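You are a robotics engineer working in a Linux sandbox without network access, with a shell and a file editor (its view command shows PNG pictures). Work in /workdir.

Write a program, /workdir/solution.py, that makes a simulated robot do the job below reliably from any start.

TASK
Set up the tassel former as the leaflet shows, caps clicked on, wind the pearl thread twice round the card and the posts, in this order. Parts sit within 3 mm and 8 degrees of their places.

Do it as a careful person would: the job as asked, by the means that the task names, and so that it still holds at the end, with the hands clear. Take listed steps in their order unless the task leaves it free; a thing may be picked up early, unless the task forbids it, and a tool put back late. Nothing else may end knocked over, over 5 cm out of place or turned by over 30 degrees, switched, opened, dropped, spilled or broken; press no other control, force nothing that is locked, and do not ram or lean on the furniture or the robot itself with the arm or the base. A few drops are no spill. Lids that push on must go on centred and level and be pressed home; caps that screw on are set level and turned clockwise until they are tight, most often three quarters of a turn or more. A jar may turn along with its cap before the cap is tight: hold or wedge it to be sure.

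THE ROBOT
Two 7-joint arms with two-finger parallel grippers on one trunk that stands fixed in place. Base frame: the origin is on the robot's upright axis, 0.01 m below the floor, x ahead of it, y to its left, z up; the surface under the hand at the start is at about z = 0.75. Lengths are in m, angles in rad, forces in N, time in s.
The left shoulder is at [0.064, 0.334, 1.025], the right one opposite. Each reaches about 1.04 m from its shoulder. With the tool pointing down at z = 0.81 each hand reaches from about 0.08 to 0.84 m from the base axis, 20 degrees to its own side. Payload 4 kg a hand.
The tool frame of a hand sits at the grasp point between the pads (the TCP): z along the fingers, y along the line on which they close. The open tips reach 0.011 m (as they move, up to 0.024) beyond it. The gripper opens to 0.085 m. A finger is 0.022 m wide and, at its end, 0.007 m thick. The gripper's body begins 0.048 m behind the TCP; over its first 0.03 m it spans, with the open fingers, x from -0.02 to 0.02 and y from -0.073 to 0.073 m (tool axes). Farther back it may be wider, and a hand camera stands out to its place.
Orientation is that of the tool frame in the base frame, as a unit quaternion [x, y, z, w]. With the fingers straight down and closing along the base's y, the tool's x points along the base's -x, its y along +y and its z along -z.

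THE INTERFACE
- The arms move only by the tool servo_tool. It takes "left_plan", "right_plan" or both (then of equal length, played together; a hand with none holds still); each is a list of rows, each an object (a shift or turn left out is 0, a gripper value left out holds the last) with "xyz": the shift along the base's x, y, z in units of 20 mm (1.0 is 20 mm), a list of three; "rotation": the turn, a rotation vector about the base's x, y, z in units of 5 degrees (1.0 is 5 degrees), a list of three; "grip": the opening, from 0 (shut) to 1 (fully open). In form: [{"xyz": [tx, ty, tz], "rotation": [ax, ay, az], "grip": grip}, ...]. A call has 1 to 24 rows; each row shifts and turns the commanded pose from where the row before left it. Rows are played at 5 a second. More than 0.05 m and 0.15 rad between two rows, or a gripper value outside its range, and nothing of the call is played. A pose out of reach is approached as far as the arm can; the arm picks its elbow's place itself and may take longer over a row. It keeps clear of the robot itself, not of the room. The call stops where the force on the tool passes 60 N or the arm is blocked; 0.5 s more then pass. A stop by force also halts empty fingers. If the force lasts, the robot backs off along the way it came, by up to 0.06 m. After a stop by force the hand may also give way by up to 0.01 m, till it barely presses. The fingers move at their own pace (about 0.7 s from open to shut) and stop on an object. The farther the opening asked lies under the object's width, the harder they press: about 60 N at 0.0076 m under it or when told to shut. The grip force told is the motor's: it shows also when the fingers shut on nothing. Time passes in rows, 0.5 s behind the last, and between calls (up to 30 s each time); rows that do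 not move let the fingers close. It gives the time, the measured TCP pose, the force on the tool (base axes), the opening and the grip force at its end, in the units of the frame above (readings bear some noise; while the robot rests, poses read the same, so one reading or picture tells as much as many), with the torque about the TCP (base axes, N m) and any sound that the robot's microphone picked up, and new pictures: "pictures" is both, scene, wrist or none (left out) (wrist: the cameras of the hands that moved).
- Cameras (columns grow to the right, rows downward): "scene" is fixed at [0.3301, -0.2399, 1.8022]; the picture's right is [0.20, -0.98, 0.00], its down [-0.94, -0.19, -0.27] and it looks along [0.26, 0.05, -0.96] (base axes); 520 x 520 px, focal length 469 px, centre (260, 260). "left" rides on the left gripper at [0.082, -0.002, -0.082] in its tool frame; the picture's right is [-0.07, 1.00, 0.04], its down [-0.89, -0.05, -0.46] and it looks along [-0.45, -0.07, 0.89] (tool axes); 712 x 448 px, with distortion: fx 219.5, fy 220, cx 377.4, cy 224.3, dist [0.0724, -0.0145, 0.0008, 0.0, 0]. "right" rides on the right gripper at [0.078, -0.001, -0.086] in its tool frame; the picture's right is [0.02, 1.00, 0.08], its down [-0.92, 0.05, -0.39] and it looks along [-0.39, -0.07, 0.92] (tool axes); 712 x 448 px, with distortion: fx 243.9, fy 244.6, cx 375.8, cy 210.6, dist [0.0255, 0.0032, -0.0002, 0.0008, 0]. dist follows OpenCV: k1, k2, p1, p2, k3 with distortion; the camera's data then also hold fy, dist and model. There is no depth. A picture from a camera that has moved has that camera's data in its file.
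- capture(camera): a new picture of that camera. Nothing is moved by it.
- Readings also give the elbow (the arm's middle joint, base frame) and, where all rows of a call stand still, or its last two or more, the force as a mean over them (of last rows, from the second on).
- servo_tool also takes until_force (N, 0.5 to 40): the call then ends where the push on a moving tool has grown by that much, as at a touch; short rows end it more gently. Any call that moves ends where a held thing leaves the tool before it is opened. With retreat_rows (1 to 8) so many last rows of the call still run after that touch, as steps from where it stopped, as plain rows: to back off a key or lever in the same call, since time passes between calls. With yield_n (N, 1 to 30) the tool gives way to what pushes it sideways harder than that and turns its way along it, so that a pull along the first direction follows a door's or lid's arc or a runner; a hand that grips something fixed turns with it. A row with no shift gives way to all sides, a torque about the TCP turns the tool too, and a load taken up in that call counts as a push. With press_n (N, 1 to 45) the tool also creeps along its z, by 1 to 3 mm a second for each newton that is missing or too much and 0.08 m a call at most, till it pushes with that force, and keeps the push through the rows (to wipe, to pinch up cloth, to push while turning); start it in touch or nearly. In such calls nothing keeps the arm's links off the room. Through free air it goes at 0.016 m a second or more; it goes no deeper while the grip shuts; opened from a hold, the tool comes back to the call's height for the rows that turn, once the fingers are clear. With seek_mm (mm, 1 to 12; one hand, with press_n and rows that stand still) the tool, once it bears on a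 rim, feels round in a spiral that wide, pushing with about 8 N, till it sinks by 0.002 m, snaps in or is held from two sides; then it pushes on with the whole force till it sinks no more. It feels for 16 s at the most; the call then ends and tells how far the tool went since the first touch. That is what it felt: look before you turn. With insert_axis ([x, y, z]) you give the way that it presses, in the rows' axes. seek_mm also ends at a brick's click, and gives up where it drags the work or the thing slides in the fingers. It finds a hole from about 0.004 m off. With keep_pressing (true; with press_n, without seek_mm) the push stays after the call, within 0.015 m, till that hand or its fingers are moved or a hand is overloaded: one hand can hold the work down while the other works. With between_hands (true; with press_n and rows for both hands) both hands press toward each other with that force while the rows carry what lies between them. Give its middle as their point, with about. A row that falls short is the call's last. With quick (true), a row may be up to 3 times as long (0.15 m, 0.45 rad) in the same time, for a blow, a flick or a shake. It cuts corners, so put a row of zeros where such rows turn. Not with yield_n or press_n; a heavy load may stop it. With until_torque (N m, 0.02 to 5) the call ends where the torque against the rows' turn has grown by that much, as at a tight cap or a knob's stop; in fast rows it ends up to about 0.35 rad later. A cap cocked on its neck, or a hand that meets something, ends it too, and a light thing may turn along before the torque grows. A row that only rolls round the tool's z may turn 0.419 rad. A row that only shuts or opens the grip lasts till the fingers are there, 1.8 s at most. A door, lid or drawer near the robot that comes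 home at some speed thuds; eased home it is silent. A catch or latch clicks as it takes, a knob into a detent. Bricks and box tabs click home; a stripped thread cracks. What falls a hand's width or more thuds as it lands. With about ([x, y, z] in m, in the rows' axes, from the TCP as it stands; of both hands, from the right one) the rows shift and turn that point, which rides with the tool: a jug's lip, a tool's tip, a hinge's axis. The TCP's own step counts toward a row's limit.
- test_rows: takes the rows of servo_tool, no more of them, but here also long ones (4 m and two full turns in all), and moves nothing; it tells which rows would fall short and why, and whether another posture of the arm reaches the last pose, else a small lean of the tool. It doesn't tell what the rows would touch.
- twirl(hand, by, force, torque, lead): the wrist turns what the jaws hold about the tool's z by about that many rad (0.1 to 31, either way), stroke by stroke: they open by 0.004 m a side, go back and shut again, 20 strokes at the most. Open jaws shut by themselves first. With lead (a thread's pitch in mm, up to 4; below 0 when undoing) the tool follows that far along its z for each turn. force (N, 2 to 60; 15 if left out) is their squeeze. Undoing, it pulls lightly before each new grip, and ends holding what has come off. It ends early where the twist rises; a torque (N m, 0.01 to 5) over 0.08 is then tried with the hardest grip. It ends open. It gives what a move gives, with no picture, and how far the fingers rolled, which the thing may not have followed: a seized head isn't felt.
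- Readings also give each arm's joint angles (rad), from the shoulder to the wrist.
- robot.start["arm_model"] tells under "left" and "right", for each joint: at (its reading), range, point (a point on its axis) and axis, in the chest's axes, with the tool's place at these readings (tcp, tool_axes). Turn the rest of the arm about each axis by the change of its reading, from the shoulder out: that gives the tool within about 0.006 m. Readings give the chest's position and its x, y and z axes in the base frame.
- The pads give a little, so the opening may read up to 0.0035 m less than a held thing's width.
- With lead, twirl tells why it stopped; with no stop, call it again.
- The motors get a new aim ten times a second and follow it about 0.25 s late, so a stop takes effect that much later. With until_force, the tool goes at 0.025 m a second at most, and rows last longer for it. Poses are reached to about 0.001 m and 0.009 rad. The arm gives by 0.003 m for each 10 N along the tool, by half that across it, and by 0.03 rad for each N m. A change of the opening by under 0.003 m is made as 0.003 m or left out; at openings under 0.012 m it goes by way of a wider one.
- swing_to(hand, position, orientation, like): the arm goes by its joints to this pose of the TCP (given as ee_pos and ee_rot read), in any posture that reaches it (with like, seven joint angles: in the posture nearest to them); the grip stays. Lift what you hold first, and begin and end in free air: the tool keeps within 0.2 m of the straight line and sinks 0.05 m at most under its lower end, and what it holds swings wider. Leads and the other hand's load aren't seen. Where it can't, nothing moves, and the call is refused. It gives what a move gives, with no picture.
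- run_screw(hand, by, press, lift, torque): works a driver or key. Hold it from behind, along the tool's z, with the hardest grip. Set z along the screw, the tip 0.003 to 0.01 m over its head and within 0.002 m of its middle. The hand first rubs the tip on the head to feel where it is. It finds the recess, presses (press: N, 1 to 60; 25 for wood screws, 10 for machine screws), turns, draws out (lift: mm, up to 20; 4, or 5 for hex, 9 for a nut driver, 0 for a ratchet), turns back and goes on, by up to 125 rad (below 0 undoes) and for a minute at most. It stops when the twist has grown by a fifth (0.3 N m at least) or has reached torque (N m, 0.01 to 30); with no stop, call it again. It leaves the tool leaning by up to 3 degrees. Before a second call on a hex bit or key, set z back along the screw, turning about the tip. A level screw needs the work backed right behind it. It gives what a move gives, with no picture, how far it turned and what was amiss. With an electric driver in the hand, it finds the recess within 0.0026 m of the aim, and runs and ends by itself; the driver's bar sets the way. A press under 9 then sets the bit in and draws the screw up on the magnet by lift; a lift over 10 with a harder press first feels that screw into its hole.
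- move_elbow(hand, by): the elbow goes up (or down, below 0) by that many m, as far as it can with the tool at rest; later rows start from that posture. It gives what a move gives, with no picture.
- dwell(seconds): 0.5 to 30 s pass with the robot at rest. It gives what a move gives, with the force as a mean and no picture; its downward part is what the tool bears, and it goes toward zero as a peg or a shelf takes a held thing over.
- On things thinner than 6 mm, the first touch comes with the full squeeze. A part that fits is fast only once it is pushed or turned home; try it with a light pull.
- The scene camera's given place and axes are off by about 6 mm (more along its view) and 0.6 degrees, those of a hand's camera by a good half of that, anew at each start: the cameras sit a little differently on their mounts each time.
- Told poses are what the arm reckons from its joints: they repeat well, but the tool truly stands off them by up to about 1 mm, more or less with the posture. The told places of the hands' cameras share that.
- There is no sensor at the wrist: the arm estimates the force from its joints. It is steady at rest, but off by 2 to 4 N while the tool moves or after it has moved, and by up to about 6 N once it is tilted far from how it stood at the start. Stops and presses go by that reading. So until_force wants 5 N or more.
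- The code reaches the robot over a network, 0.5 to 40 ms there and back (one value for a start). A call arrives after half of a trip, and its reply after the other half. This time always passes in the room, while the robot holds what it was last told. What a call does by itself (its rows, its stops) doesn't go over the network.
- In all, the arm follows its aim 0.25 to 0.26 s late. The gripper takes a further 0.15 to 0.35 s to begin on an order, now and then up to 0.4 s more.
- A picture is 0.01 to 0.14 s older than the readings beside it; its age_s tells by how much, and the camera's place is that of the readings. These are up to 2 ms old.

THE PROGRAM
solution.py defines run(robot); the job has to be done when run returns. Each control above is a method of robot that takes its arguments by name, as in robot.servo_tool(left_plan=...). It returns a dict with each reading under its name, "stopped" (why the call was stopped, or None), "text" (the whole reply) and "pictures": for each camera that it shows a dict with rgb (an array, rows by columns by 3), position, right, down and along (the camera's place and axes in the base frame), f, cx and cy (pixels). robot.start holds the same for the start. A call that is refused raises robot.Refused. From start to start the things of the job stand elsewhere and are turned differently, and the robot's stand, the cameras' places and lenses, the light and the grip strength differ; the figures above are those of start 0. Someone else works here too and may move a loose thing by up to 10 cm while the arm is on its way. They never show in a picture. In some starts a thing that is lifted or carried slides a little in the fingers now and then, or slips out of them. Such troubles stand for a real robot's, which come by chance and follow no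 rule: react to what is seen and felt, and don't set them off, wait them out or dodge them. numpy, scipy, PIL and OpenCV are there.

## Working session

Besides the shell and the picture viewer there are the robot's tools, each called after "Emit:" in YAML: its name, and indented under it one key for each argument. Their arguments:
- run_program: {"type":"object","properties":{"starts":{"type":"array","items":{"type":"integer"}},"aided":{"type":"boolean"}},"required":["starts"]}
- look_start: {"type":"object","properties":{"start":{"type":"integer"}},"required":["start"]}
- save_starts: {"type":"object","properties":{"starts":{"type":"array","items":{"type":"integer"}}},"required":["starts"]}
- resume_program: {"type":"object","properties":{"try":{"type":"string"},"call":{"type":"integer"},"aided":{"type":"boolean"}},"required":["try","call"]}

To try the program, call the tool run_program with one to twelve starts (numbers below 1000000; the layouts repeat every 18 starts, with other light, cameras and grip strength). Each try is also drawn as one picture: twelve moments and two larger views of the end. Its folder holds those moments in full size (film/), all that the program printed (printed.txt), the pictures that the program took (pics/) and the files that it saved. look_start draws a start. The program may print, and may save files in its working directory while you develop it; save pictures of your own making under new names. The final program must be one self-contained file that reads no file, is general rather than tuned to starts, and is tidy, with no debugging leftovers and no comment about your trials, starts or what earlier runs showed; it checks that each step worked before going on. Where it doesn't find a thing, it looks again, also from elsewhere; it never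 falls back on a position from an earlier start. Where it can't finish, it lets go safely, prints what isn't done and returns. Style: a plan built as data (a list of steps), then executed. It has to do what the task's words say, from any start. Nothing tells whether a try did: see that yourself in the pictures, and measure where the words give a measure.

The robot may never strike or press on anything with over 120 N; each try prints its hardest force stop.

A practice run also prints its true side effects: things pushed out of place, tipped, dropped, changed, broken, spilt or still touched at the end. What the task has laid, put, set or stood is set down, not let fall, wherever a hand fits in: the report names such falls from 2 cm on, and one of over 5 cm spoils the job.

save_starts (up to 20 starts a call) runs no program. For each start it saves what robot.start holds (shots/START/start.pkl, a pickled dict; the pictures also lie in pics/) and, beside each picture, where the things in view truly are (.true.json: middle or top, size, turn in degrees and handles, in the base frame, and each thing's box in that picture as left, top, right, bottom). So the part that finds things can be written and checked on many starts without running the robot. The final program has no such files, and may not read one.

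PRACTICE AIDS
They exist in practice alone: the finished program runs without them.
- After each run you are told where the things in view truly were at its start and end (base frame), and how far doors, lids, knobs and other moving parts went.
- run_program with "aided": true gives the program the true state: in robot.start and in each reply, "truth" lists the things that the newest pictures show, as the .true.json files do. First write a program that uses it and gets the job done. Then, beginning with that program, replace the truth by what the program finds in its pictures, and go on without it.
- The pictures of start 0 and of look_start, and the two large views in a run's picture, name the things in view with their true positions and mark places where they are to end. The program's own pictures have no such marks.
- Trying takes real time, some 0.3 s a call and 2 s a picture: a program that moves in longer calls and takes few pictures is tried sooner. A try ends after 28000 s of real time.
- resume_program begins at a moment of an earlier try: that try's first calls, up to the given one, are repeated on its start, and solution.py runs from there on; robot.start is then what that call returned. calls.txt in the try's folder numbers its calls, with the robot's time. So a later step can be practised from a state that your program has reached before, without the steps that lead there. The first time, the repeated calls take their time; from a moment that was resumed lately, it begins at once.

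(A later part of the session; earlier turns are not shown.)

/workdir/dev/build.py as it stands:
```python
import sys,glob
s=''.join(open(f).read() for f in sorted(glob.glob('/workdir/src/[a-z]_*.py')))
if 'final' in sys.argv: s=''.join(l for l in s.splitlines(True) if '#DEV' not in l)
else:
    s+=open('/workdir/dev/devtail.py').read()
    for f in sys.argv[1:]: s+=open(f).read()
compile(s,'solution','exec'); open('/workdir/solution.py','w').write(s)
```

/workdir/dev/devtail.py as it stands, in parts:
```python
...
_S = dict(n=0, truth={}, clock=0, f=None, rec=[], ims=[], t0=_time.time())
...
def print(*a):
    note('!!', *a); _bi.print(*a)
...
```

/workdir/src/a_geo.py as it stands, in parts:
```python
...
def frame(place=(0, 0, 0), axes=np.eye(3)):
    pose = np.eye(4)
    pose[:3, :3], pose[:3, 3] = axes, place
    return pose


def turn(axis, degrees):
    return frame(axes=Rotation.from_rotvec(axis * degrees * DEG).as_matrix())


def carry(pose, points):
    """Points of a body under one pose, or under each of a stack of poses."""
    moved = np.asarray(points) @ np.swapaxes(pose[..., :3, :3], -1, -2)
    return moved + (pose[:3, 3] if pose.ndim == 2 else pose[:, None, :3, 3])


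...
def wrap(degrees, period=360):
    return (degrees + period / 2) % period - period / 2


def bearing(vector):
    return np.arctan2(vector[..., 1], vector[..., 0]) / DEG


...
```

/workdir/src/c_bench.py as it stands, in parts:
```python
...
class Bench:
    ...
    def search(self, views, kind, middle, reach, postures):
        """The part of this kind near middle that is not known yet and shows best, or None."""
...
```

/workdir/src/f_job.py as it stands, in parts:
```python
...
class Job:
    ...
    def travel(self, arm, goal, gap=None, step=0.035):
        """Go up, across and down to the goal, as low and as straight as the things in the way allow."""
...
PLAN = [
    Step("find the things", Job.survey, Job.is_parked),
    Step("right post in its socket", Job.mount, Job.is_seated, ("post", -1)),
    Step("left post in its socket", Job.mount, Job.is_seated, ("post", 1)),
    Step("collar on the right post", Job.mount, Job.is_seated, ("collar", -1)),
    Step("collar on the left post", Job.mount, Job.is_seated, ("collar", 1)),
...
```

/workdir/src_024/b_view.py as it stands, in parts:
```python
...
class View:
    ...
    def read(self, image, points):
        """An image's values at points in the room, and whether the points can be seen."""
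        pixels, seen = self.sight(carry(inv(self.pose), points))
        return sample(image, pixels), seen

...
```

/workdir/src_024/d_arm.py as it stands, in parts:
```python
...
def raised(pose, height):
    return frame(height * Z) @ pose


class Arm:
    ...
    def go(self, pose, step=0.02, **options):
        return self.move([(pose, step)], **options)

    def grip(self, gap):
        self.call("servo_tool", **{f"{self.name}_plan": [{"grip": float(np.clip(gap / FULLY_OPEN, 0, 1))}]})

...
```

View /workdir/v/a.png

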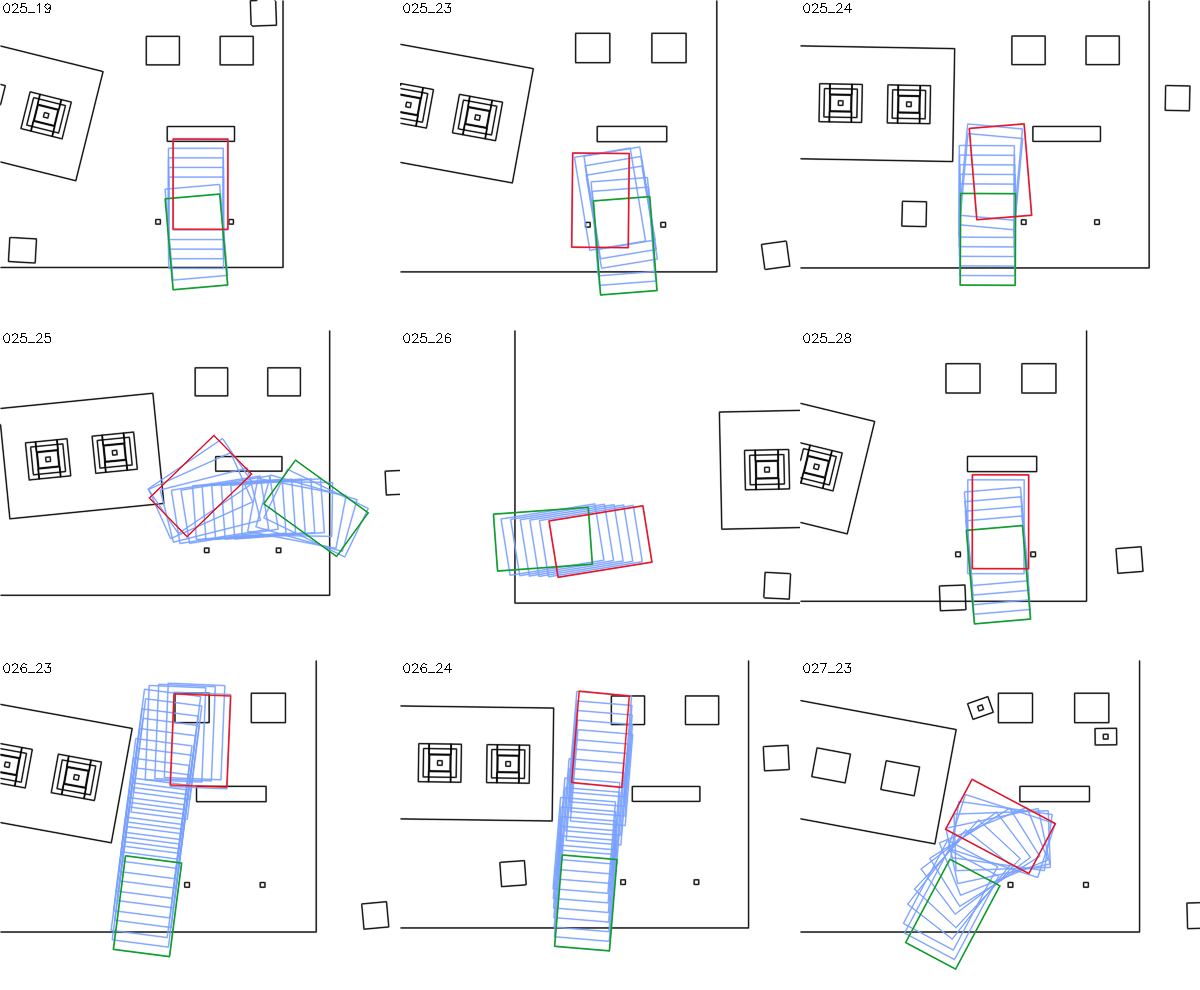

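```bash
cd /workdir/dev; cat > multidrop.py <<'E'

PLAN[:] = PLAN[:6] + PLAN[-1:]
TRIES = 8
_watch = Job.watch
def _watch2(job, arm, descent):
    h = arm.other
    if h.part.kind == 'card' and _S.setdefault('drops', 0) < 3:
        _S['drops'] += 1; _S['slides'] = 0
        rng = np.random.default_rng(int(1e6 * job.bench.scale) + _S['drops'])
        way = rng.uniform(40, 260); up = min(way, 125)
        goal = carry(job.bench.board, np.array([-3, -168 + way - up, 40 + up]) * job.bench.k) + rng.normal(0, 0.002, 3)
        card = h.pose @ h.hold
        yaw = wrap(bearing(job.bench.board[:3, 0]) - bearing(card[:3, 0]), 180) * (1 - (way - up) / 168)
        job.travel(h, frame(goal) @ turn(Z, yaw) @ frame(-card[:3, 3]) @ h.pose)
        print('TEST: fingers opened on purpose at way', round(way)); h.grip(h.width + 0.03)
        h.grip(0); h.go(raised(h.pose, 0.005))
    return _watch(job, arm, descent)
Job.watch = _watch2
_slide = Job.slide
def _slide2(job, card):
    _S['slides'] = _S.get('slides', 0) + 1
    if _S['slides'] > 6: raise RuntimeError('enough')
    _slide(job, card)
Job.slide = _slide2
E
python3 build.py multidrop.py; cat > cs.py <<'E'
import sys,glob,re
for d in sorted(glob.glob('/workdir/runs/%s_start%s'%(sys.argv[1],sys.argv[2] if len(sys.argv)>2 else '*'))):
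    L=open(d+'/log.txt').read().split('== card')[-1].splitlines()[1:]; print('=====',d[-12:])
    for i,l in enumerate(L):
        if re.search(r'register|watch|  gap \[|SEATED|heard|slipped|  over|  touch|^ ',l): continue
        if '  slid ' in l and '  slid ' in L[i+1]: continue
        if '  slid ' in l: l+=' n=%d'%next(k for k in range(1,99) if '  slid ' not in L[i-k])
        if 'hunt' in l or 'search' in l: l=re.sub(r'(\[\S+ \S+) [^\]]*\]',r'\1]',l)
        if 'slide ' in l: l=re.sub(r'(?<=\d)\.\d+(?=[ \]])','',l.replace('0.0','.0',1))
        print(l[:140])
E
```

```text
(no output)
```

Emit:
run_program:
  starts: [20,22,24,25,27,28]
  aided: true

```text
start 20: the program ran to its end; ended at 592 s after 254 calls; force stops 0; side effects: none; picture: runs/029_start20/film.png
truly, at the start (base frame, m): grooved post middle [0.673, -0.264, 0.8], turned 86.0 degrees; post collar middle [0.58, 0.04, 0.749], turned 84.0 degrees; grooved post middle [0.669, -0.325, 0.8], turned 86.0 degrees; post collar middle [0.487, -0.022, 0.739], turned -68.0 degrees; laminate former card middle [0.602, -0.29, 0.781], turned -94.0 degrees; red post cap middle [0.531, -0.11, 0.751], turned 33.0 degrees; red post cap middle [0.525, -0.412, 0.742], turned 81.0 degrees; pearl thread middle [0.761, 0.244, 0.737]; card top [0.631, -0.083, 0.817], turned 79.0 degrees; yellow thumb nut middle [0.722, -0.345, 1.39], turned 86.0 degrees; yellow thumb nut middle [0.726, -0.286, 1.39], turned 86.0 degrees; yellow thumb nut middle [0.718, -0.405, 1.39], turned 86.0 degrees; winding stand middle [0.625, -0.11, 0.76], turned -101.0 degrees; maroon winding board middle [0.616, -0.133, 0.747], turned -94.0 degrees; teal end bead middle [0.657, 0.332, 0.743], turned 125.0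 degrees; twister crank middle [0.734, -0.164, 1.401], turned -94.0 degrees
truly, at the end (base frame, m): grooved post middle [0.62, -0.138, 0.815], turned 79.0 degrees; post collar middle [0.62, -0.139, 0.783], turned 79.0 degrees; grooved post middle [0.631, -0.083, 0.815], turned 79.0 degrees; post collar middle [0.631, -0.083, 0.783], turned -101.0 degrees; laminate former card middle [0.516, -0.206, 0.744], turned -119.0 degrees; red post cap middle [0.531, -0.11, 0.751], turned 33.0 degrees; red post cap middle [0.525, -0.412, 0.742], turned 81.0 degrees; pearl thread middle [0.761, 0.244, 0.737]; card top [0.631, -0.083, 0.817], turned 79.0 degrees; winding stand middle [0.625, -0.11, 0.76], turned -101.0 degrees; maroon winding board middle [0.616, -0.133, 0.747], turned -94.0 degrees; pink kurti middle [0.599, -0.666, 0.765], its own corners (two of the hem, then the upper outer ends) [[0.599, -0.586, 0.735], [0.603, -0.659, 0.735], [0.497, -0.708, 0.735], [0.679, -0.616, 0.735]], the middle of its top edge [0.57, -0.748, 0.739], 20% lying open; former leaflet middle [0.859, -0.174, 0.866], turned -94.0 degrees; teal end bead middle [0.657, 0.332, 0.743], turned 125.0 degrees
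TEST: fingers opened on purpose at way 154
card in the grooves: the card slipped out of the fingers
solution.py:1891: UserWarning: Gimbal lock detected. Setting third angle to zero since it is not possible to uniquely determine all angles.
  grasp = self.fetch(kind, lambda part: plan_to_seat(bench, self.arms, part, side))
card in the grooves: the left arm has no posture for its way
card in the grooves: there is no free way for the left hand
card in the grooves: there is no free way for the left hand
card in the grooves: there is no free way for the left hand
card in the grooves: there is no free way for the left hand
card in the grooves: there is no free way for the left hand
card in the grooves: there is no free way for the left hand
card in the grooves: there is no free way for the left hand
card in the grooves: there is no free way for the left hand
card in the grooves: there is no free way for the left hand
card in the grooves: there is no free way for the left hand
card in the grooves: there is no free way for the left hand
card in the grooves: there is no free way for the left hand
card in the grooves: there is no free way for the left hand
card in the grooves: there is no free way for the left hand
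card in the grooves: there is no free way for the left hand
card in the grooves: there is no free way for the left hand
card in the grooves: there is no free way for the left hand
card in the grooves: there is no free way for the left hand
card in the grooves: there is no free way for the left hand
card in the grooves: there is no free way for the left hand
card in the grooves: there is no free way for the left hand
card in the grooves: there is no free way for the left hand
card in the grooves: there is no free way for the left hand
card in the grooves: there is no free way for the left hand
card in the grooves: there is no free way for the left hand
card in the grooves: there is no free way for the left hand
card in the grooves: there is no free way for the left hand
hands clear: there is no free way for the left hand
Not done: card in the grooves

start 22: the program ran to its end; ended at 706 s after 299 calls; force stops 0; side effects: none; picture: runs/029_start22/film.png
truly, at the start (base frame, m): grooved post middle [0.78, -0.223, 0.81], turned 94.0 degrees; post collar middle [0.668, 0.103, 0.756], turned 102.0 degrees; grooved post middle [0.763, -0.299, 0.81], turned 77.0 degrees; post collar middle [0.619, -0.188, 0.756], turned -172.0 degrees; laminate former card middle [0.71, -0.261, 0.79], turned -86.0 degrees; red post cap middle [0.568, -0.143, 0.749], turned -53.0 degrees; red post cap middle [0.638, -0.115, 0.759], turned -67.0 degrees; pearl thread middle [0.779, 0.268, 0.744]; card top [0.707, -0.051, 0.827], turned 108.0 degrees; teal end bead middle [0.671, 0.353, 0.75], turned 85.0 degrees; winding stand middle [0.716, -0.079, 0.768], turned -72.0 degrees; maroon winding board middle [0.701, -0.096, 0.754], turned -86.0 degrees
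truly, at the end (base frame, m): grooved post middle [0.725, -0.106, 0.825], turned 108.0 degrees; post collar middle [0.724, -0.106, 0.792], turned 108.0 degrees; grooved post middle [0.707, -0.051, 0.825], turned 108.0 degrees; post collar middle [0.707, -0.05, 0.792], turned 108.0 degrees; laminate former card middle [0.665, -0.264, 0.76], turned -86.0 degrees; red post cap middle [0.568, -0.143, 0.749], turned -53.0 degrees; red post cap middle [0.638, -0.115, 0.759], turned -67.0 degrees; pearl thread middle [0.779, 0.268, 0.744]; card top [0.707, -0.051, 0.827], turned 108.0 degrees; maroon winding board middle [0.701, -0.096, 0.754], turned -86.0 degrees; winding stand middle [0.716, -0.079, 0.768], turned -72.0 degrees; former leaflet middle [0.933, -0.103, 0.873], turned -86.0 degrees; teal end bead middle [0.671, 0.353, 0.75], turned 85.0 degrees; pink kurti middle [0.761, -0.626, 0.772], its own corners (two of the hem, then the upper outer ends) [[0.751, -0.548, 0.742], [0.765, -0.619, 0.742], [0.667, -0.683, 0.741], [0.834, -0.566, 0.741]], the middle of its top edge [0.745, -0.712, 0.745], 20% lying open
TEST: fingers opened on purpose at way 65
card in the grooves: the card slipped out of the fingers
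2114, in run
    try: _run(_Rec(robot))
         ~~~~^^^^^^^^^^^^^
  File "solution.py", line 2037, in run
    attempt(job, step, step.do)
    ~~~~~~~^^^^^^^^^^^^^^^^^^^^
  File "solution.py", line 2025, in attempt
    return action(job, *step.arguments)
  File "solution.py", line 1891, in mount
    grasp = self.fetch(kind, lambda part: plan_to_seat(bench, self.arms, part, side))
  File "solution.py", line 1801, in fetch
    (self.slide if part.flat else self.push)(part)
    ~~~~~~~~~~~~~~~~~~~~~~~~~~~~~~~~~~~~~~~~^^^^^^
  File "solution.py", line 2140, in _slide2
    if _S['slides'] > 6: raise RuntimeError('enough')
                         ^^^^^^^^^^^^^^^^^^^^^^^^^^^^
RuntimeError: enough

start 24: the program ran to its end; ended at 909 s after 396 calls; force stops 0; side effects: none; picture: runs/029_start24/film.png
truly, at the start (base frame, m): grooved post middle [0.704, -0.286, 0.806], turned 74.0 degrees; post collar middle [0.678, 0.093, 0.751], turned 139.0 degrees; grooved post middle [0.727, -0.344, 0.806], turned 89.0 degrees; post collar middle [0.53, -0.288, 0.75], turned -67.0 degrees; laminate former card middle [0.658, -0.312, 0.787], turned -91.0 degrees; red post cap middle [0.595, -0.183, 0.757], turned 62.0 degrees; red post cap middle [0.686, -0.405, 0.748], turned 171.0 degrees; pearl thread middle [0.726, 0.164, 0.743]; card top [0.688, -0.124, 0.823], turned 88.0 degrees; maroon winding board middle [0.665, -0.151, 0.752], turned -91.0 degrees; winding stand middle [0.687, -0.152, 0.766], turned -92.0 degrees; teal end bead middle [0.634, 0.253, 0.749], turned 129.0 degrees; pink kurti middle [0.671, -0.685, 0.771], its own corners (two of the hem, then the upper outer ends) [[0.668, -0.605, 0.741], [0.675, -0.678, 0.74], [0.571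, -0.732, 0.74], [0.749, -0.632, 0.74]], the middle of its top edge [0.646, -0.768, 0.744], 20% lying open
truly, at the end (base frame, m): grooved post middle [0.685, -0.181, 0.822], turned 88.0 degrees; post collar middle [0.685, -0.18, 0.789], turned 88.0 degrees; grooved post middle [0.688, -0.124, 0.822], turned 87.0 degrees; post collar middle [0.688, -0.124, 0.789], turned 87.0 degrees; laminate former card middle [0.682, -0.358, 0.75], turned 166.0 degrees; red post cap middle [0.594, -0.183, 0.757], turned 62.0 degrees; red post cap middle [0.493, -0.338, 0.748], turned 133.0 degrees; pearl thread middle [0.726, 0.164, 0.743]; card top [0.688, -0.124, 0.823], turned 88.0 degrees; winding stand middle [0.687, -0.152, 0.766], turned -92.0 degrees; maroon winding board middle [0.665, -0.151, 0.752], turned -91.0 degrees; former leaflet middle [0.907, -0.18, 0.872], turned -92.0 degrees; pink kurti middle [0.671, -0.685, 0.771], its own corners (two of the hem, then the upper outer ends) [[0.668, -0.605, 0.741], [0.675, -0.678, 0.74], [0.571, -0.732, 0.74], [0.749, -0.632, 0.74]], the middle of its top edge [0.646, -0.768, 0.744], 20% lying open; teal end bead middle [0.634, 0.253, 0.749], turned 129.0 degrees
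collar on the left post: the collar is no longer under the hand
collar on the left post: the collar slipped out of the fingers
TEST: fingers opened on purpose at way 57
card in the grooves: the card slipped out of the fingers
TEST: fingers opened on purpose at way 102
card in the grooves: the card slipped out of the fingers
card in the grooves: the card has caught on something
2114, in run
    try: _run(_Rec(robot))
         ~~~~^^^^^^^^^^^^^
  File "solution.py", line 2037, in run
    attempt(job, step, step.do)
    ~~~~~~~^^^^^^^^^^^^^^^^^^^^
  File "solution.py", line 2025, in attempt
    return action(job, *step.arguments)
  File "solution.py", line 1891, in mount
    grasp = self.fetch(kind, lambda part: plan_to_seat(bench, self.arms, part, side))
  File "solution.py", line 1801, in fetch
    (self.slide if part.flat else self.push)(part)
    ~~~~~~~~~~~~~~~~~~~~~~~~~~~~~~~~~~~~~~~~^^^^^^
  File "solution.py", line 2140, in _slide2
    if _S['slides'] > 6: raise RuntimeError('enough')
                         ^^^^^^^^^^^^^^^^^^^^^^^^^^^^
RuntimeError: enough

start 25: the program ran to its end; ended at 762 s after 328 calls; force stops 0; side effects: none; picture: runs/029_start25/film.png
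truly, at the start (base frame, m): grooved post middle [0.729, -0.201, 0.811], turned 89.0 degrees; post collar middle [0.571, -0.165, 0.761], turned -65.0 degrees; grooved post middle [0.735, -0.234, 0.811], turned 100.0 degrees; post collar middle [0.58, 0.187, 0.751], turned -98.0 degrees; laminate former card middle [0.661, -0.231, 0.792], turned -91.0 degrees; red post cap middle [0.728, -0.391, 0.754], turned -98.0 degrees; red post cap middle [0.643, -0.355, 0.754], turned -3.0 degrees; pearl thread middle [0.779, 0.29, 0.749]; card top [0.666, -0.064, 0.828], turned 95.0 degrees; teal end bead middle [0.601, 0.337, 0.755], turned 128.0 degrees; winding stand middle [0.669, -0.092, 0.772], turned -85.0 degrees; maroon winding board middle [0.666, -0.074, 0.759], turned -91.0 degrees; pink kurti middle [0.727, -0.63, 0.777], its own corners (two of the hem, then the upper outer ends) [[0.717, -0.552, 0.747], [0.73, -0.623, 0.747], [0.632, -0.686, 0.747], [0.8, -0.571, 0.747]], the middle of its top edge [0.71, -0.716, 0.751], 20% lying open
truly, at the end (base frame, m): grooved post middle [0.667, -0.062, 0.826], turned 95.0 degrees; post collar middle [0.667, -0.062, 0.794], turned -85.0 degrees; grooved post middle [0.672, -0.118, 0.826], turned 94.0 degrees; post collar middle [0.672, -0.117, 0.794], turned -88.0 degrees; laminate former card middle [0.612, -0.164, 0.764], turned -161.0 degrees; red post cap middle [0.728, -0.391, 0.754], turned -98.0 degrees; red post cap middle [0.643, -0.355, 0.754], turned -3.0 degrees; pearl thread middle [0.779, 0.29, 0.749]; card top [0.667, -0.063, 0.828], turned 95.0 degrees; winding stand middle [0.669, -0.09, 0.772], turned -85.0 degrees; maroon winding board middle [0.666, -0.073, 0.759], turned -91.0 degrees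; teal end bead middle [0.601, 0.337, 0.755], turned 128.0 degrees; former leaflet middle [0.933, -0.037, 0.878], turned -89.0 degrees
TEST: fingers opened on purpose at way 104
card in the grooves: the card slipped out of the fingers
2114, in run
    try: _run(_Rec(robot))
         ~~~~^^^^^^^^^^^^^
  File "solution.py", line 2037, in run
    attempt(job, step, step.do)
    ~~~~~~~^^^^^^^^^^^^^^^^^^^^
  File "solution.py", line 2025, in attempt
    return action(job, *step.arguments)
  File "solution.py", line 1891, in mount
    grasp = self.fetch(kind, lambda part: plan_to_seat(bench, self.arms, part, side))
  File "solution.py", line 1801, in fetch
    (self.slide if part.flat else self.push)(part)
    ~~~~~~~~~~~~~~~~~~~~~~~~~~~~~~~~~~~~~~~~^^^^^^
  File "solution.py", line 2140, in _slide2
    if _S['slides'] > 6: raise RuntimeError('enough')
                         ^^^^^^^^^^^^^^^^^^^^^^^^^^^^
RuntimeError: enough

start 27: the program ran to its end; ended at 807 s after 335 calls; force stops 0; side effects: none; picture: runs/029_start27/film.png
truly, at the start (base frame, m): grooved post middle [0.699, -0.367, 0.803], turned 92.0 degrees; post collar middle [0.573, 0.049, 0.74], turned 78.0 degrees; grooved post middle [0.701, -0.431, 0.803], turned 92.0 degrees; post collar middle [0.493, -0.194, 0.746], turned 8.0 degrees; laminate former card middle [0.628, -0.401, 0.783], turned -88.0 degrees; red post cap middle [0.561, -0.488, 0.743], turned 156.0 degrees; red post cap middle [0.498, -0.331, 0.743], turned -2.0 degrees; pearl thread middle [0.682, 0.109, 0.739]; card top [0.614, -0.216, 0.82], turned 102.0 degrees; teal end bead middle [0.533, 0.159, 0.742], turned 145.0 degrees
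truly, at the end (base frame, m): grooved post middle [0.626, -0.273, 0.819], turned 102.0 degrees; post collar middle [0.626, -0.273, 0.785], turned 102.0 degrees; grooved post middle [0.614, -0.216, 0.819], turned 102.0 degrees; post collar middle [0.614, -0.216, 0.785], turned -77.0 degrees; laminate former card middle [0.552, -0.402, 0.745], turned -89.0 degrees; red post cap middle [0.561, -0.488, 0.743], turned 156.0 degrees; red post cap middle [0.498, -0.331, 0.743], turned -2.0 degrees; pearl thread middle [0.682, 0.109, 0.739]; card top [0.614, -0.216, 0.82], turned 102.0 degrees; winding stand middle [0.62, -0.245, 0.762], turned -78.0 degrees; maroon winding board middle [0.626, -0.236, 0.748], turned -88.0 degrees; former leaflet middle [0.877, -0.296, 0.867], turned -91.0 degrees; teal end bead middle [0.533, 0.159, 0.742], turned 145.0 degrees; pink kurti middle [0.661, -0.769, 0.766], its own corners (two of the hem, then the upper outer ends) [[0.654, -0.69, 0.736], [0.664, -0.762, 0.735], [0.564, -0.821, 0.735], [0.736, -0.712, 0.735]], the middle of its top edge [0.64, -0.853, 0.739], 20% lying open
TEST: fingers opened on purpose at way 84
card in the grooves: the card slipped out of the fingers
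card in the grooves: the right arm did not get where it should
2114, in run
    try: _run(_Rec(robot))
         ~~~~^^^^^^^^^^^^^
  File "solution.py", line 2037, in run
    attempt(job, step, step.do)
    ~~~~~~~^^^^^^^^^^^^^^^^^^^^
  File "solution.py", line 2025, in attempt
    return action(job, *step.arguments)
  File "solution.py", line 1891, in mount
    grasp = self.fetch(kind, lambda part: plan_to_seat(bench, self.arms, part, side))
  File "solution.py", line 1801, in fetch
    (self.slide if part.flat else self.push)(part)
    ~~~~~~~~~~~~~~~~~~~~~~~~~~~~~~~~~~~~~~~~^^^^^^
  File "solution.py", line 2140, in _slide2
    if _S['slides'] > 6: raise RuntimeError('enough')
                         ^^^^^^^^^^^^^^^^^^^^^^^^^^^^
RuntimeError: enough

start 28: the program ran to its end; ended at 1165 s after 488 calls; force stops 0; side effects: none; picture: runs/029_start28/film.png
truly, at the start (base frame, m): grooved post middle [0.674, -0.28, 0.818], turned 87.0 degrees; post collar middle [0.514, -0.087, 0.765], turned 91.0 degrees; grooved post middle [0.651, -0.337, 0.818], turned 85.0 degrees; post collar middle [0.532, -0.202, 0.765], turned 154.0 degrees; laminate former card middle [0.601, -0.308, 0.798], turned -93.0 degrees; red post cap middle [0.493, -0.262, 0.768], turned 125.0 degrees; red post cap middle [0.516, -0.411, 0.758], turned -171.0 degrees; pearl thread middle [0.733, 0.293, 0.755]; card top [0.624, -0.099, 0.835], turned 73.0 degrees; winding stand middle [0.615, -0.127, 0.777], turned -107.0 degrees; maroon winding board middle [0.613, -0.145, 0.763], turned -93.0 degrees; pink kurti middle [0.603, -0.678, 0.781], its own corners (two of the hem, then the upper outer ends) [[0.603, -0.599, 0.751], [0.607, -0.671, 0.751], [0.502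, -0.722, 0.75], [0.683, -0.628, 0.75]], the middle of its top edge [0.576, -0.761, 0.754], 20% lying open
truly, at the end (base frame, m): grooved post middle [0.611, -0.083, 0.833], turned 72.0 degrees; post collar middle [0.594, -0.139, 0.8], turned 72.0 degrees; grooved post middle [0.593, -0.139, 0.833], turned 72.0 degrees; post collar middle [0.611, -0.083, 0.8], turned 72.0 degrees; laminate former card middle [0.545, -0.181, 0.77], turned -115.0 degrees; red post cap middle [0.479, -0.246, 0.768], turned 125.0 degrees; red post cap middle [0.516, -0.411, 0.758], turned -171.0 degrees; pearl thread middle [0.733, 0.293, 0.755]; card top [0.611, -0.084, 0.835], turned 72.0 degrees; pink kurti middle [0.603, -0.678, 0.781], its own corners (two of the hem, then the upper outer ends) [[0.603, -0.599, 0.751], [0.607, -0.671, 0.751], [0.502, -0.722, 0.75], [0.683, -0.628, 0.75]], the middle of its top edge [0.576, -0.761, 0.754], 20% lying open; teal end bead middle [0.703, 0.358, 0.759], turned 114.0 degrees; maroon winding board middle [0.6, -0.13, 0.763], turned -94.0 degrees; winding stand middle [0.602, -0.111, 0.777], turned -108.0 degrees
TEST: fingers opened on purpose at way 102
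card in the grooves: the card slipped out of the fingers
card in the grooves: the right arm did not get where it should
solution.py:1891: UserWarning: Gimbal lock detected. Setting third angle to zero since it is not possible to uniquely determine all angles.
  grasp = self.fetch(kind, lambda part: plan_to_seat(bench, self.arms, part, side))
TEST: fingers opened on purpose at way 113
card in the grooves: the card slipped out of the fingers
card in the grooves: the card slipped out of the fingers
card in the grooves: the right arm did not get where it should
card in the grooves: the stand is not where it was
card in the grooves: the card is not where it was
card in the grooves: the card is not where it was
card in the grooves: the stand is not where it was
card in the grooves: the card is not where it was
Not done: card in the grooves
```

```bash
cd /workdir/dev; python3 cs.py 029
```

```text
===== /029_start20
#158 inspect card [0.65] <1.0 -0.2 -0.6 y0 t2/3>
#158  plan True right 0.83 [86.1 25.0 1.72] 24.7 15.9 0
#162  gap 1.90 1.89
#166 !! TEST: fingers opened on purpose at way 154
#184 hunt card [0.74 0.61] <0.3 0.6 -0.3 y75 t89/90>
#190 inspect card [0.09 0.81] <0.7 -0.8 -0.4 y-5 t90/90>
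#190  push right [0.63 -0.22 0.79] [26.0 22.0 0.00] [-0.13 0.01 0.00]
#194  pushed [-0.13 0.01 0.00] [-0.50 1.00 -0.60]
#202 inspect card [-0.24 -0.03] <-74.3 7.3 22.5 y9 t90/90>
#202  search [0.94 0.82] <0.1 0.3 -0.8 y0 t90/90>
#210 inspect card [0.87 0.13] <0.1 0.3 -0.6 y1 t90/90>
#210  slide right .04 [[-32 -85 27] [-66 -91 27] [-100 -89 27]] [[-3 20] [31 20] [66 20]]
#221  slid [0.92 -0.37 1.15] [3.3 0.60 7.5] n=9
#230 inspect card [0.78 -0.01] <0.2 0.5 -1.0 y0 t91/90>
#230  slide right .04 [[-95 -83 26] [-100 -79 26] [-100 -79 26]] [[57 8] [62 8] [62 8]]
#234  slid [2.2 -1.19 0.56] [2.7 -1.40 8.0] n=2
#243 inspect card [0.79 -0.00] <-0.0 -0.2 -0.9 y0 t91/90>
#243  plan True left 4.2 [83.0 -0.00 -90.0] 22 16.0 0
#253 !! card in the grooves: the left arm has no posture for its way
#254 !! card in the grooves: there is no free way for the left hand
#254 !! card in the grooves: there is no free way for the left hand
#254 !! card in the grooves: there is no free way for the left hand
#254 !! card in the grooves: there is no free way for the left hand
#254 !! card in the grooves: there is no free way for the left hand
#254 !! card in the grooves: there is no free way for the left hand
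#254 !! card in the grooves: there is no free way for the left hand
#254 !! card in the grooves: there is no free way for the left hand
#254 !! card in the grooves: there is no free way for the left hand
#254 !! card in the grooves: there is no free way for the left hand
#254 !! card in the grooves: there is no free way for the left hand
#254 !! card in the grooves: there is no free way for the left hand
#254 !! card in the grooves: there is no free way for the left hand
#254 !! card in the grooves: there is no free way for the left hand
#254 !! card in the grooves: there is no free way for the left hand
#254 !! card in the grooves: there is no free way for the left hand
#254 !! card in the grooves: there is no free way for the left hand
#254 !! card in the grooves: there is no free way for the left hand
#254 !! card in the grooves: there is no free way for the left hand
#254 !! card in the grooves: there is no free way for the left hand
#254 !! card in the grooves: there is no free way for the left hand
#254 !! card in the grooves: there is no free way for the left hand
#254 !! card in the grooves: there is no free way for the left hand
#254 !! card in the grooves: there is no free way for the left hand
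#254 !! card in the grooves: there is no free way for the left hand
#254 !! card in the grooves: there is no free way for the left hand
#254 !! card in the grooves: there is no free way for the left hand
#254 !! hands clear: there is no free way for the left hand
#254 !! Not done: card in the grooves
#254 END clock 592.3 cpu 108.7 wall 741.1
===== /029_start22
#142 inspect card [0.70] <0.3 0.3 -1.2 y0 t2/2>
#142  plan True right 3.6 [94.2 25.0 2.1] 24.8 16.0 0
#147  gap 2.1 1.97
#150 !! TEST: fingers opened on purpose at way 65
#165 hunt card [0.74 0.58] <-0.2 0.3 0.6 y-0 t76/104>
#171 inspect card [0.81 0.21] <0.0 0.5 -0.4 y-0 t77/104>
#171  slide right .04 [[-46 -161 41] [-70 -155 41] [-95 -157 41]] [[95 8] [95 8] [95 8]]
#178  slid [-0.49 1.67 -7.4] [2.2 4.3 5.5] n=5
#186 inspect card [0.33 0.14] <-25.2 -1.8 -6.8 y-1 t83/103>
#186  search [0.81 0.52] <-0.4 0.6 -0.7 y-0 t77/103>
#193 inspect card [0.80 0.25] <-0.3 0.6 -0.4 y-0 t77/103>
#193  slide right .04 [[-47 -161 41] [-71 -155 41] [-95 -157 41]] [[95 8] [95 8] [95 8]]
#200  slid [-0.40 1.68 -7.6] [1.70 2.8 6.3] n=5
#208 inspect card [0.35 0.14] <-24.6 -1.4 -5.1 y-0 t81/103>
#208  search [0.78 0.53] <-0.0 0.6 -0.6 y-0 t77/103>
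#214 inspect card [0.80 0.25] <0.4 0.8 -0.4 y-0 t77/103>
#214  slide right .04 [[-47 -161 41] [-71 -159 41] [-96 -157 41]] [[94 8] [89 8] [94 8]]
#221  slid [0.11 -1.48 -7.5] [2.5 1.40 6.9] n=5
#229 inspect card [0.34 0.09] <-24.6 -1.3 -5.7 y-1 t81/103>
#229  search [0.81 0.55] <-0.4 0.6 -1.2 y-0 t77/103>
#235 inspect card [0.82 0.23] <-0.6 0.6 -0.6 y-0 t77/103>
#235  slide right .04 [[-48 -161 40] [-72 -159 40] [-97 -157 40]] [[94 8] [89 8] [94 8]]
#242  slid [0.65 -1.14 -7.4] [2.0 0.10 7.0] n=5
#250 inspect card [0.27 0.11] <-23.3 -2.5 -8.7 y-2 t86/103>
#250  search [0.84 0.57] <-0.0 0.5 -0.8 y-0 t77/103>
#256 inspect card [0.83 0.19] <0.2 0.5 -0.9 y-0 t77/103>
#256  slide right .04 [[-48 -161 40] [-72 -155 40] [-97 -157 40]] [[94 8] [94 8] [94 8]]
#263  slid [-0.16 1.60 -7.0] [3.0 2.8 6.2] n=5
#271 inspect card [0.36 0.12] <-23.7 -1.4 -5.4 y-0 t80/103>
#271  search [0.85 0.58] <-0.3 0.5 -1.0 y-0 t77/103>
#278 inspect card [0.83 0.26] <-0.2 0.7 -0.8 y-1 t77/103>
#278  slide right .04 [[-49 -161 40] [-73 -159 40] [-97 -157 40]] [[94 8] [94 8] [94 8]]
#285  slid [0.93 -0.42 -6.9] [2.8 3.0 6.1] n=5
#293 inspect card [0.37 0.14] <-23.8 -1.2 -5.3 y0 t80/103>
#293  search [0.87 0.53] <-0.7 0.6 -0.7 y1 t77/103>
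#299 inspect card [0.85 0.27] <-0.8 0.7 -0.7 y0 t77/103>
#299 !! 2114, in run
RuntimeError: enough

#299 END clock 706.5 cpu 122.5 wall 843.8
===== /029_start24
#214 inspect card [0.67] <-1.2 -0.5 -0.3 y-1 t3/2>
#214  plan True right 0.90 [88.3 25.0 -2.6] 25.2 15.9 0
#218  gap 1.90 1.91
#222 !! TEST: fingers opened on purpose at way 57
#238 hunt card [0.55 0.55] <-1.6 -1.5 -1.5 y-1 t0/0>
#244 inspect card [0.70] <-1.1 -0.9 -0.8 y-1 t0/0>
#244  plan True right 0.89 [88.2 25.0 -0.25] 25.1 15.9 0
#248  gap 1.90 1.91
#252 !! TEST: fingers opened on purpose at way 102
#267 hunt card [0.78 0.61] <-1.5 -1.0 -1.0 y0 t90/90>
#273 inspect card [0.70 -0.02] <-0.5 -0.2 -0.9 y-0 t91/90>
#279 inspect cap [0.79 0.70 0.59 0.67 0.66] <-1.5 -0.7 -1.5 y-0 t2/0>
#279  plan True right 2.6 [77.5 -0.00 -0.58] 2.2 36.9 0
#283  gap 22.8 22.9
#295 inspect card [0.71 0.03] <-0.5 -0.6 -0.9 y-0 t90/90>
#295  slide right .04 [[35 -202 25] [27 -228 25] [18 -230 25]] [[-10 8] [-15 8] [-35 8]]
#303  slid [0.08 0.20 -0.16] [0.00 2.2 8.9] n=6
#310 inspect card [0.09 -0.09] <-19.3 -14.4 -2.6 y-89 t87/90>
#310  search [0.66 0.40] <-1.0 -1.3 -1.0 y-0 t90/90>
#317 inspect card [0.70 -0.04] <-0.8 -1.2 -1.0 y-0 t90/90>
#317  slide right .04 [[35 -205 25] [-11 -231 25] [-94 -234 25]] [[-10 8] [-90 8] [-90 8]]
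#335  slid [1.06 0.64 -1.66] [7.4 2.0 8.2] n=16
#336 !! card in the grooves: the card has caught on something
#349 inspect card [0.06 -0.13] <-65.6 -5.9 -2.9 y-77 t87/90>
#349  search [0.82 0.36] <-1.7 -1.4 -1.0 y0 t90/90>
#355 inspect card [0.76 -0.06] <-1.4 -1.3 -0.9 y0 t90/90>
#355  slide right .04 [[31 -210 25] [23 -228 25] [19 -229 25]] [[-11 8] [-21 8] [-31 8]]
#361  slid [0.71 -1.21 -0.36] [2.8 3.3 8.0] n=4
#368 inspect card [0.70 -0.08] <-1.4 -0.8 -1.0 y0 t90/90>
#368  slide right .04 [[30 -213 25] [26 -226 25] [17 -232 25]] [[-12 8] [-17 8] [-37 8]]
#375  slid [0.10 -1.65 -0.12] [2.5 3.9 8.4] n=5
#382 inspect card [0.69 -0.05] <-1.0 -1.0 -1.0 y-1 t90/90>
#382  slide right .04 [[30 -215 25] [21 -229 25] [17 -230 25]] [[-13 8] [-23 8] [-33 8]]
#388  slid [0.80 -2.4 -0.42] [2.7 1.00 9.0] n=4
#396 inspect card [0.56 -0.12] <-0.8 -0.5 2.0 y-0 t87/90>
#396 !! 2114, in run
RuntimeError: enough

#396 END clock 908.7 cpu 140.7 wall 1085.0
===== /029_start25
#155 inspect card [0.63] <0.2 -0.3 -0.0 y-0 t1/0>
#155  plan True right 0.99 [88.8 25.0 -0.76] 24.9 15.9 0
#159  gap 2.0 1.87
#163 !! TEST: fingers opened on purpose at way 104
#178 hunt card [0.66 0.52] <1.1 0.7 -1.5 y-69 t90/92>
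#185 inspect card [-0.07 0.73] <0.1 -0.4 0.1 y22 t88/92>
#185  push right [0.69 -0.20 0.82] [29.1 22.0 0.00] [-0.11 0.06 0.00]
#189  pushed [-0.11 0.06 0.00] [2.1 0.30 0.60]
#197 inspect card [-0.06 -0.19] <-53.2 63.3 -16.2 y0 t90/89>
#197  search [0.86 0.48] <0.1 -1.0 0.1 y0 t90/89>
#204 inspect card [0.89 0.29] <-0.3 -1.0 0.3 y0 t90/89>
#204  slide right .04 [[-30 -108 44] [-73 -75 44] [-107 -75 44]] [[-0 20] [14 20] [54 20]]
#210  slid [-0.86 -1.56 -8.5] [1.10 -3.7 5.1] n=4
#217 inspect card [0.21 0.22] <0.6 14.8 13.8 y77 t91/90>
#217  search [0.87 0.49] <0.4 -0.4 0.0 y-0 t90/90>
#224 inspect card [0.86 0.34] <0.4 -0.6 -0.4 y-0 t90/90>
#224  slide right .04 [[-43 -110 38] [-74 -77 38] [-108 -77 38]] [[21 20] [21 20] [51 20]]
#231  slid [0.18 -0.45 -5.5] [-0.70 -4.9 10.5] n=5
#238 inspect card [-0.04 -0.00] <-30.7 32.1 12.0 y-51 t83/90>
#238  search [0.82 0.35] <-0.2 -0.3 0.1 y0 t90/90>
#244 inspect card [0.88 0.25] <-0.3 -0.4 0.4 y0 t91/90>
#244  slide right .04 [[-46 -107 37] [-72 -77 37] [-106 -74 37]] [[22 20] [17 20] [57 20]]
#251  slid [-0.27 0.77 -5.3] [1.00 -4.6 6.9] n=5
#258 inspect card [0.15 -0.04] <-11.7 20.2 -0.7 y0 t92/90>
#258  search [0.80 0.33] <-0.4 -0.8 0.1 y-0 t90/90>
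#265 inspect card [0.86 0.22] <-0.3 -0.9 -0.2 y-0 t90/90>
#265  slide right .04 [[-47 -105 37] [-73 -76 37] [-107 -76 37]] [[28 20] [18 20] [53 20]]
#273  slid [-0.20 1.30 -6.3] [1.40 -0.20 5.9] n=6
#280 inspect card [0.10 -0.01] <-21.1 9.3 -1.0 y83 t78/90>
#280  search [0.87 0.43] <0.1 -0.5 -0.4 y-0 t90/90>
#286 inspect card [0.86 0.35] <0.2 -0.6 -0.5 y-0 t90/90>
#286  slide right .04 [[-51 -102 36] [-73 -77 36] [-107 -77 36]] [[23 20] [13 20] [53 20]]
#294  slid [0.09 0.35 -5.7] [2.6 -4.6 6.1] n=6
#302 inspect card [0.15 0.04] <-20.0 8.1 -1.6 y89 t74/90>
#302  search [0.87 0.53] <-0.2 -0.8 0.4 y0 t90/90>
#308 inspect card [0.84 0.34] <-0.2 -0.8 0.4 y0 t91/90>
#308  slide right .04 [[-53 -99 36] [-84 -78 36] [-109 -78 36]] [[20 20] [25 20] [50 20]]
#315  slid [0.19 -0.24 -7.1] [1.40 -4.2 5.6] n=5
#322 inspect card [0.18 0.10] <-19.6 8.3 -1.5 y88 t74/90>
#322  search [0.86 0.61] <0.0 -0.7 -0.2 y-0 t91/90>
#328 inspect card [0.84 0.34] <0.1 -0.7 -0.0 y-0 t90/90>
#328 !! 2114, in run
RuntimeError: enough

#328 END clock 762.3 cpu 137.7 wall 922.8
===== /029_start27
#156 inspect card [0.58] <0.0 -0.1 -0.2 y-0 t2/2>
#156  plan True right 0.94 [91.6 25.0 1.84] 25.2 16.0 0
#160  gap 2.0 1.96
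#164 !! TEST: fingers opened on purpose at way 84
#181 hunt card [0.67 0.56] <-0.4 0.6 -0.4 y-0 t76/103>
#188 inspect card [0.61 0.05] <-0.2 0.6 -0.6 y0 t77/103>
#188  slide right .04 [[-48 -161 41] [-73 -157 41] [-97 -156 41]] [[90 8] [90 8] [90 8]]
#195  slid [-1.18 0.20 -7.8] [1.10 2.5 4.6] n=5
#204 inspect card [0.07 0.00] <-21.9 0.1 -9.1 y0 t88/103>
#204  search [0.19 0.43] <1.4 -0.0 -7.4 y-0 t88/103>
#212 inspect card [0.62 0.04] <0.5 0.6 -0.4 y0 t103/103>
#212  slide right .04 [[-49 -161 41] [-73 -157 41] [-97 -156 41]] [[90 8] [90 8] [90 8]]
#219  slid [0.07 0.18 -7.7] [1.90 0.30 5.6] n=5
#228 inspect card [0.07 0.00] <-21.6 0.2 -8.5 y-0 t90/103>
#228  search [0.40 0.03] <1.1 -0.2 -7.0 y0 t88/103>
#235 inspect card [0.62 0.03] <-0.1 0.7 -0.4 y0 t77/103>
#235  slide right .04 [[-49 -161 41] [-74 -156 41] [-98 -156 41]] [[90 8] [90 8] [90 8]]
#243  slid [0.31 0.18 -7.6] [1.90 3.5 6.4] n=5
#253 inspect card [0.09 0.01] <-22.3 0.1 -7.4 y1 t93/103>
#253  search [0.12 0.63] <-0.4 0.8 -0.4 y0 t77/103>
#260 inspect card [0.63 0.07] <-0.6 0.8 -0.6 y0 t77/103>
#260  slide right .04 [[-50 -161 41] [-74 -156 41] [-99 -156 41]] [[90 8] [90 8] [90 8]]
#267  slid [0.11 0.14 -7.4] [2.7 2.6 7.4] n=5
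#276 inspect card [0.06 -0.02] <-21.0 -0.0 -9.0 y0 t89/103>
#276  search [0.20 0.63] <0.1 0.7 -0.7 y0 t103/103>
#282 inspect card [0.63 0.03] <0.2 0.8 -0.5 y0 t77/103>
#282  slide right .04 [[-50 -161 41] [-70 -156 41] [-95 -156 41]] [[90 8] [90 8] [90 8]]
#289  slid [0.35 0.15 -6.3] [3.1 1.40 7.2] n=5
#298 inspect card [0.18 -0.05] <-21.8 -0.4 -4.9 y0 t80/103>
#298  search [0.35 0.12] <0.7 -0.6 -7.7 y-1 t88/103>
#305 inspect card [0.63 0.04] <-0.3 -0.1 -0.5 y-0 t77/103>
#305  slide right .04 [[-51 -161 41] [-71 -156 41] [-95 -156 41]] [[90 8] [90 8] [90 8]]
#315  slid [-0.92 0.07 -14.8] [5.4 1.80 10.0] n=6
#316 !! card in the grooves: the right arm did not get where it should
#335 inspect card [0.58 -0.07] <0.4 0.4 -0.3 y0 t89/90>
#335 !! 2114, in run
RuntimeError: enough

#335 END clock 807.1 cpu 120.2 wall 912.4
===== /029_start28
#152 inspect card [0.55] <0.2 -0.2 -0.4 y-0 t3/3>
#152  search [0.55 0.30] <1.8 -0.2 -0.4 y-0 t0/3>
#152  plan True right 0.96 [86.7 25.0 2.9] 25.1 16.0 0
#157  gap 1.90 1.96
#160 !! TEST: fingers opened on purpose at way 102
#177 hunt card [0.55 0.44] <4.1 1.9 -6.6 y36 t87/103>
#183 inspect card [-0.01 0.53] <2.9 4.2 -5.4 y54 t89/103>
#183  search [0.54 0.38] <2.4 3.7 -6.2 y56 t88/103>
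#183  push right [0.64 -0.22 0.81] [26.9 22.0 0.00] [-0.06 -0.03 0.00]
#187  pushed [-0.06 -0.03 -0.00] [0.80 2.8 -2.9]
#196 inspect card [-0.06 -0.02] <-23.8 -17.6 24.5 y-24 t93/90>
#196  search [0.69 0.22] <-0.5 -0.1 -0.2 y-0 t90/90>
#204 inspect card [0.69 0.13] <-0.4 -0.1 0.2 y-0 t90/90>
#204  slide right .04 [[-26 -94 26] [-68 -84 26] [-100 -82 26]] [[-8 20] [26 20] [66 20]]
#216  slid [-0.51 -0.32 0.45] [1.60 1.10 8.9] n=10
#217 !! card in the grooves: the right arm did not get where it should
#234 inspect card [0.68 -0.08] <-0.0 0.1 0.0 y0 t90/90>
#234  plan True left 4.7 [-143.7 -0.00 90.0] 29 16.0 0
#240  gap 1.90 1.96
#244 !! TEST: fingers opened on purpose at way 113
#262 hunt card [0.79 0.66] <0.0 0.3 0.0 y-0 t91/90>
#269 inspect card [0.73 0.06] <0.2 0.3 0.1 y-0 t90/90>
#269  slide right .04 [[-41 -91 26] [-74 -89 26] [-99 -86 26]] [[54 20] [59 20] [74 20]]
#279  slid [-0.73 0.73 0.09] [3.2 1.20 10.4] n=8
#288 inspect card [0.70 -0.12] <-0.4 0.5 -0.3 y-0 t90/90>
#288  plan True left 4.5 [-134.3 -0.00 90.0] 29 16.0 0
#294  gap 1.90 1.96
#311 hunt card [0.82 0.45] <-0.1 0.4 -0.0 y-0 t90/90>
#317 inspect card [0.68 0.11] <-0.0 0.6 -0.1 y0 t90/90>
#317  slide right .04 [[-43 -51 42] [-74 -24 42] [-99 -0 42]] [[55 20] [55 20] [55 20]]
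#327  slid [-0.70 0.89 -5.3] [1.80 -1.30 9.3] n=8
#328 !! card in the grooves: the right arm did not get where it should
#335 !! card in the grooves: the stand is not where it was
#350 inspect card [0.67 0.00] <-0.3 0.5 0.3 y0 t90/90>
#350  slide right .04 [[-87 -12 36] [-86 -21 36] [-102 -26 36]] [[60 32] [70 32] [70 32]]
#357  slid [0.81 -1.55 -7.5] [4.2 -0.50 4.8] n=5
#367 inspect card [0.08 -0.13] <-7.1 -10.9 -8.2 y2 t91/90>
#367  search [0.21 0.29] None
#367 !! card in the grooves: the card is not where it was
#382 hunt card [0.44 0.46] <-76.3 -119.9 2.0 y-78 t89/90>
#389 inspect card [0.33 0.08] <-60.7 -131.0 -19.1 y-68 t88/90>
#389  search [0.45 0.45] <26.8 -118.9 11.5 y-81 t89/90>
#396 inspect card [0.05 0.19] <36.3 -125.3 11.3 y86 t89/90>
#396  search [0.38 0.18] <-61.3 -133.9 -13.9 y-67 t91/90>
#404 inspect card [0.38 0.17] <-60.1 -133.7 -13.6 y-68 t92/90>
#404  search [0.43 0.18] <-60.8 -134.9 -18.2 y-68 t91/90>
#404  slide right .04 [[-146 -147 23] [-141 -180 23] [-110 -171 23]] [[173 8] [173 8] [123 8]]
#424  slid [-0.59 0.09 0.78] [1.30 -1.90 9.6] n=17
#433 inspect card [0.20 -0.06] <-44.3 -131.0 -12.4 y-68 t91/90>
#433  search [0.27 0.18] None
#433 !! card in the grooves: the card is not where it was
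#440 !! card in the grooves: the stand is not where it was
#456 hunt card [0.73 0.66] <0.3 0.8 -1.0 y-1 t90/90>
#464 inspect card [0.72 0.08] <-0.0 0.3 -0.2 y-1 t90/90>
#464  slide right .04 [[-63 -50 35] [-83 -59 35] [-98 -60 35]] [[64 32] [69 32] [79 32]]
#470  slid [-0.00 -0.64 -6.6] [4.1 0.50 5.6] n=4
#480 inspect card [-0.04 -0.08] <-18.3 2.1 -3.6 y17 t97/90>
#480  search [0.16 0.13] None
#480 !! card in the grooves: the card is not where it was
#488 !! Not done: card in the grooves
#488 END clock 1165.4 cpu 181.0 wall 1335.3
```

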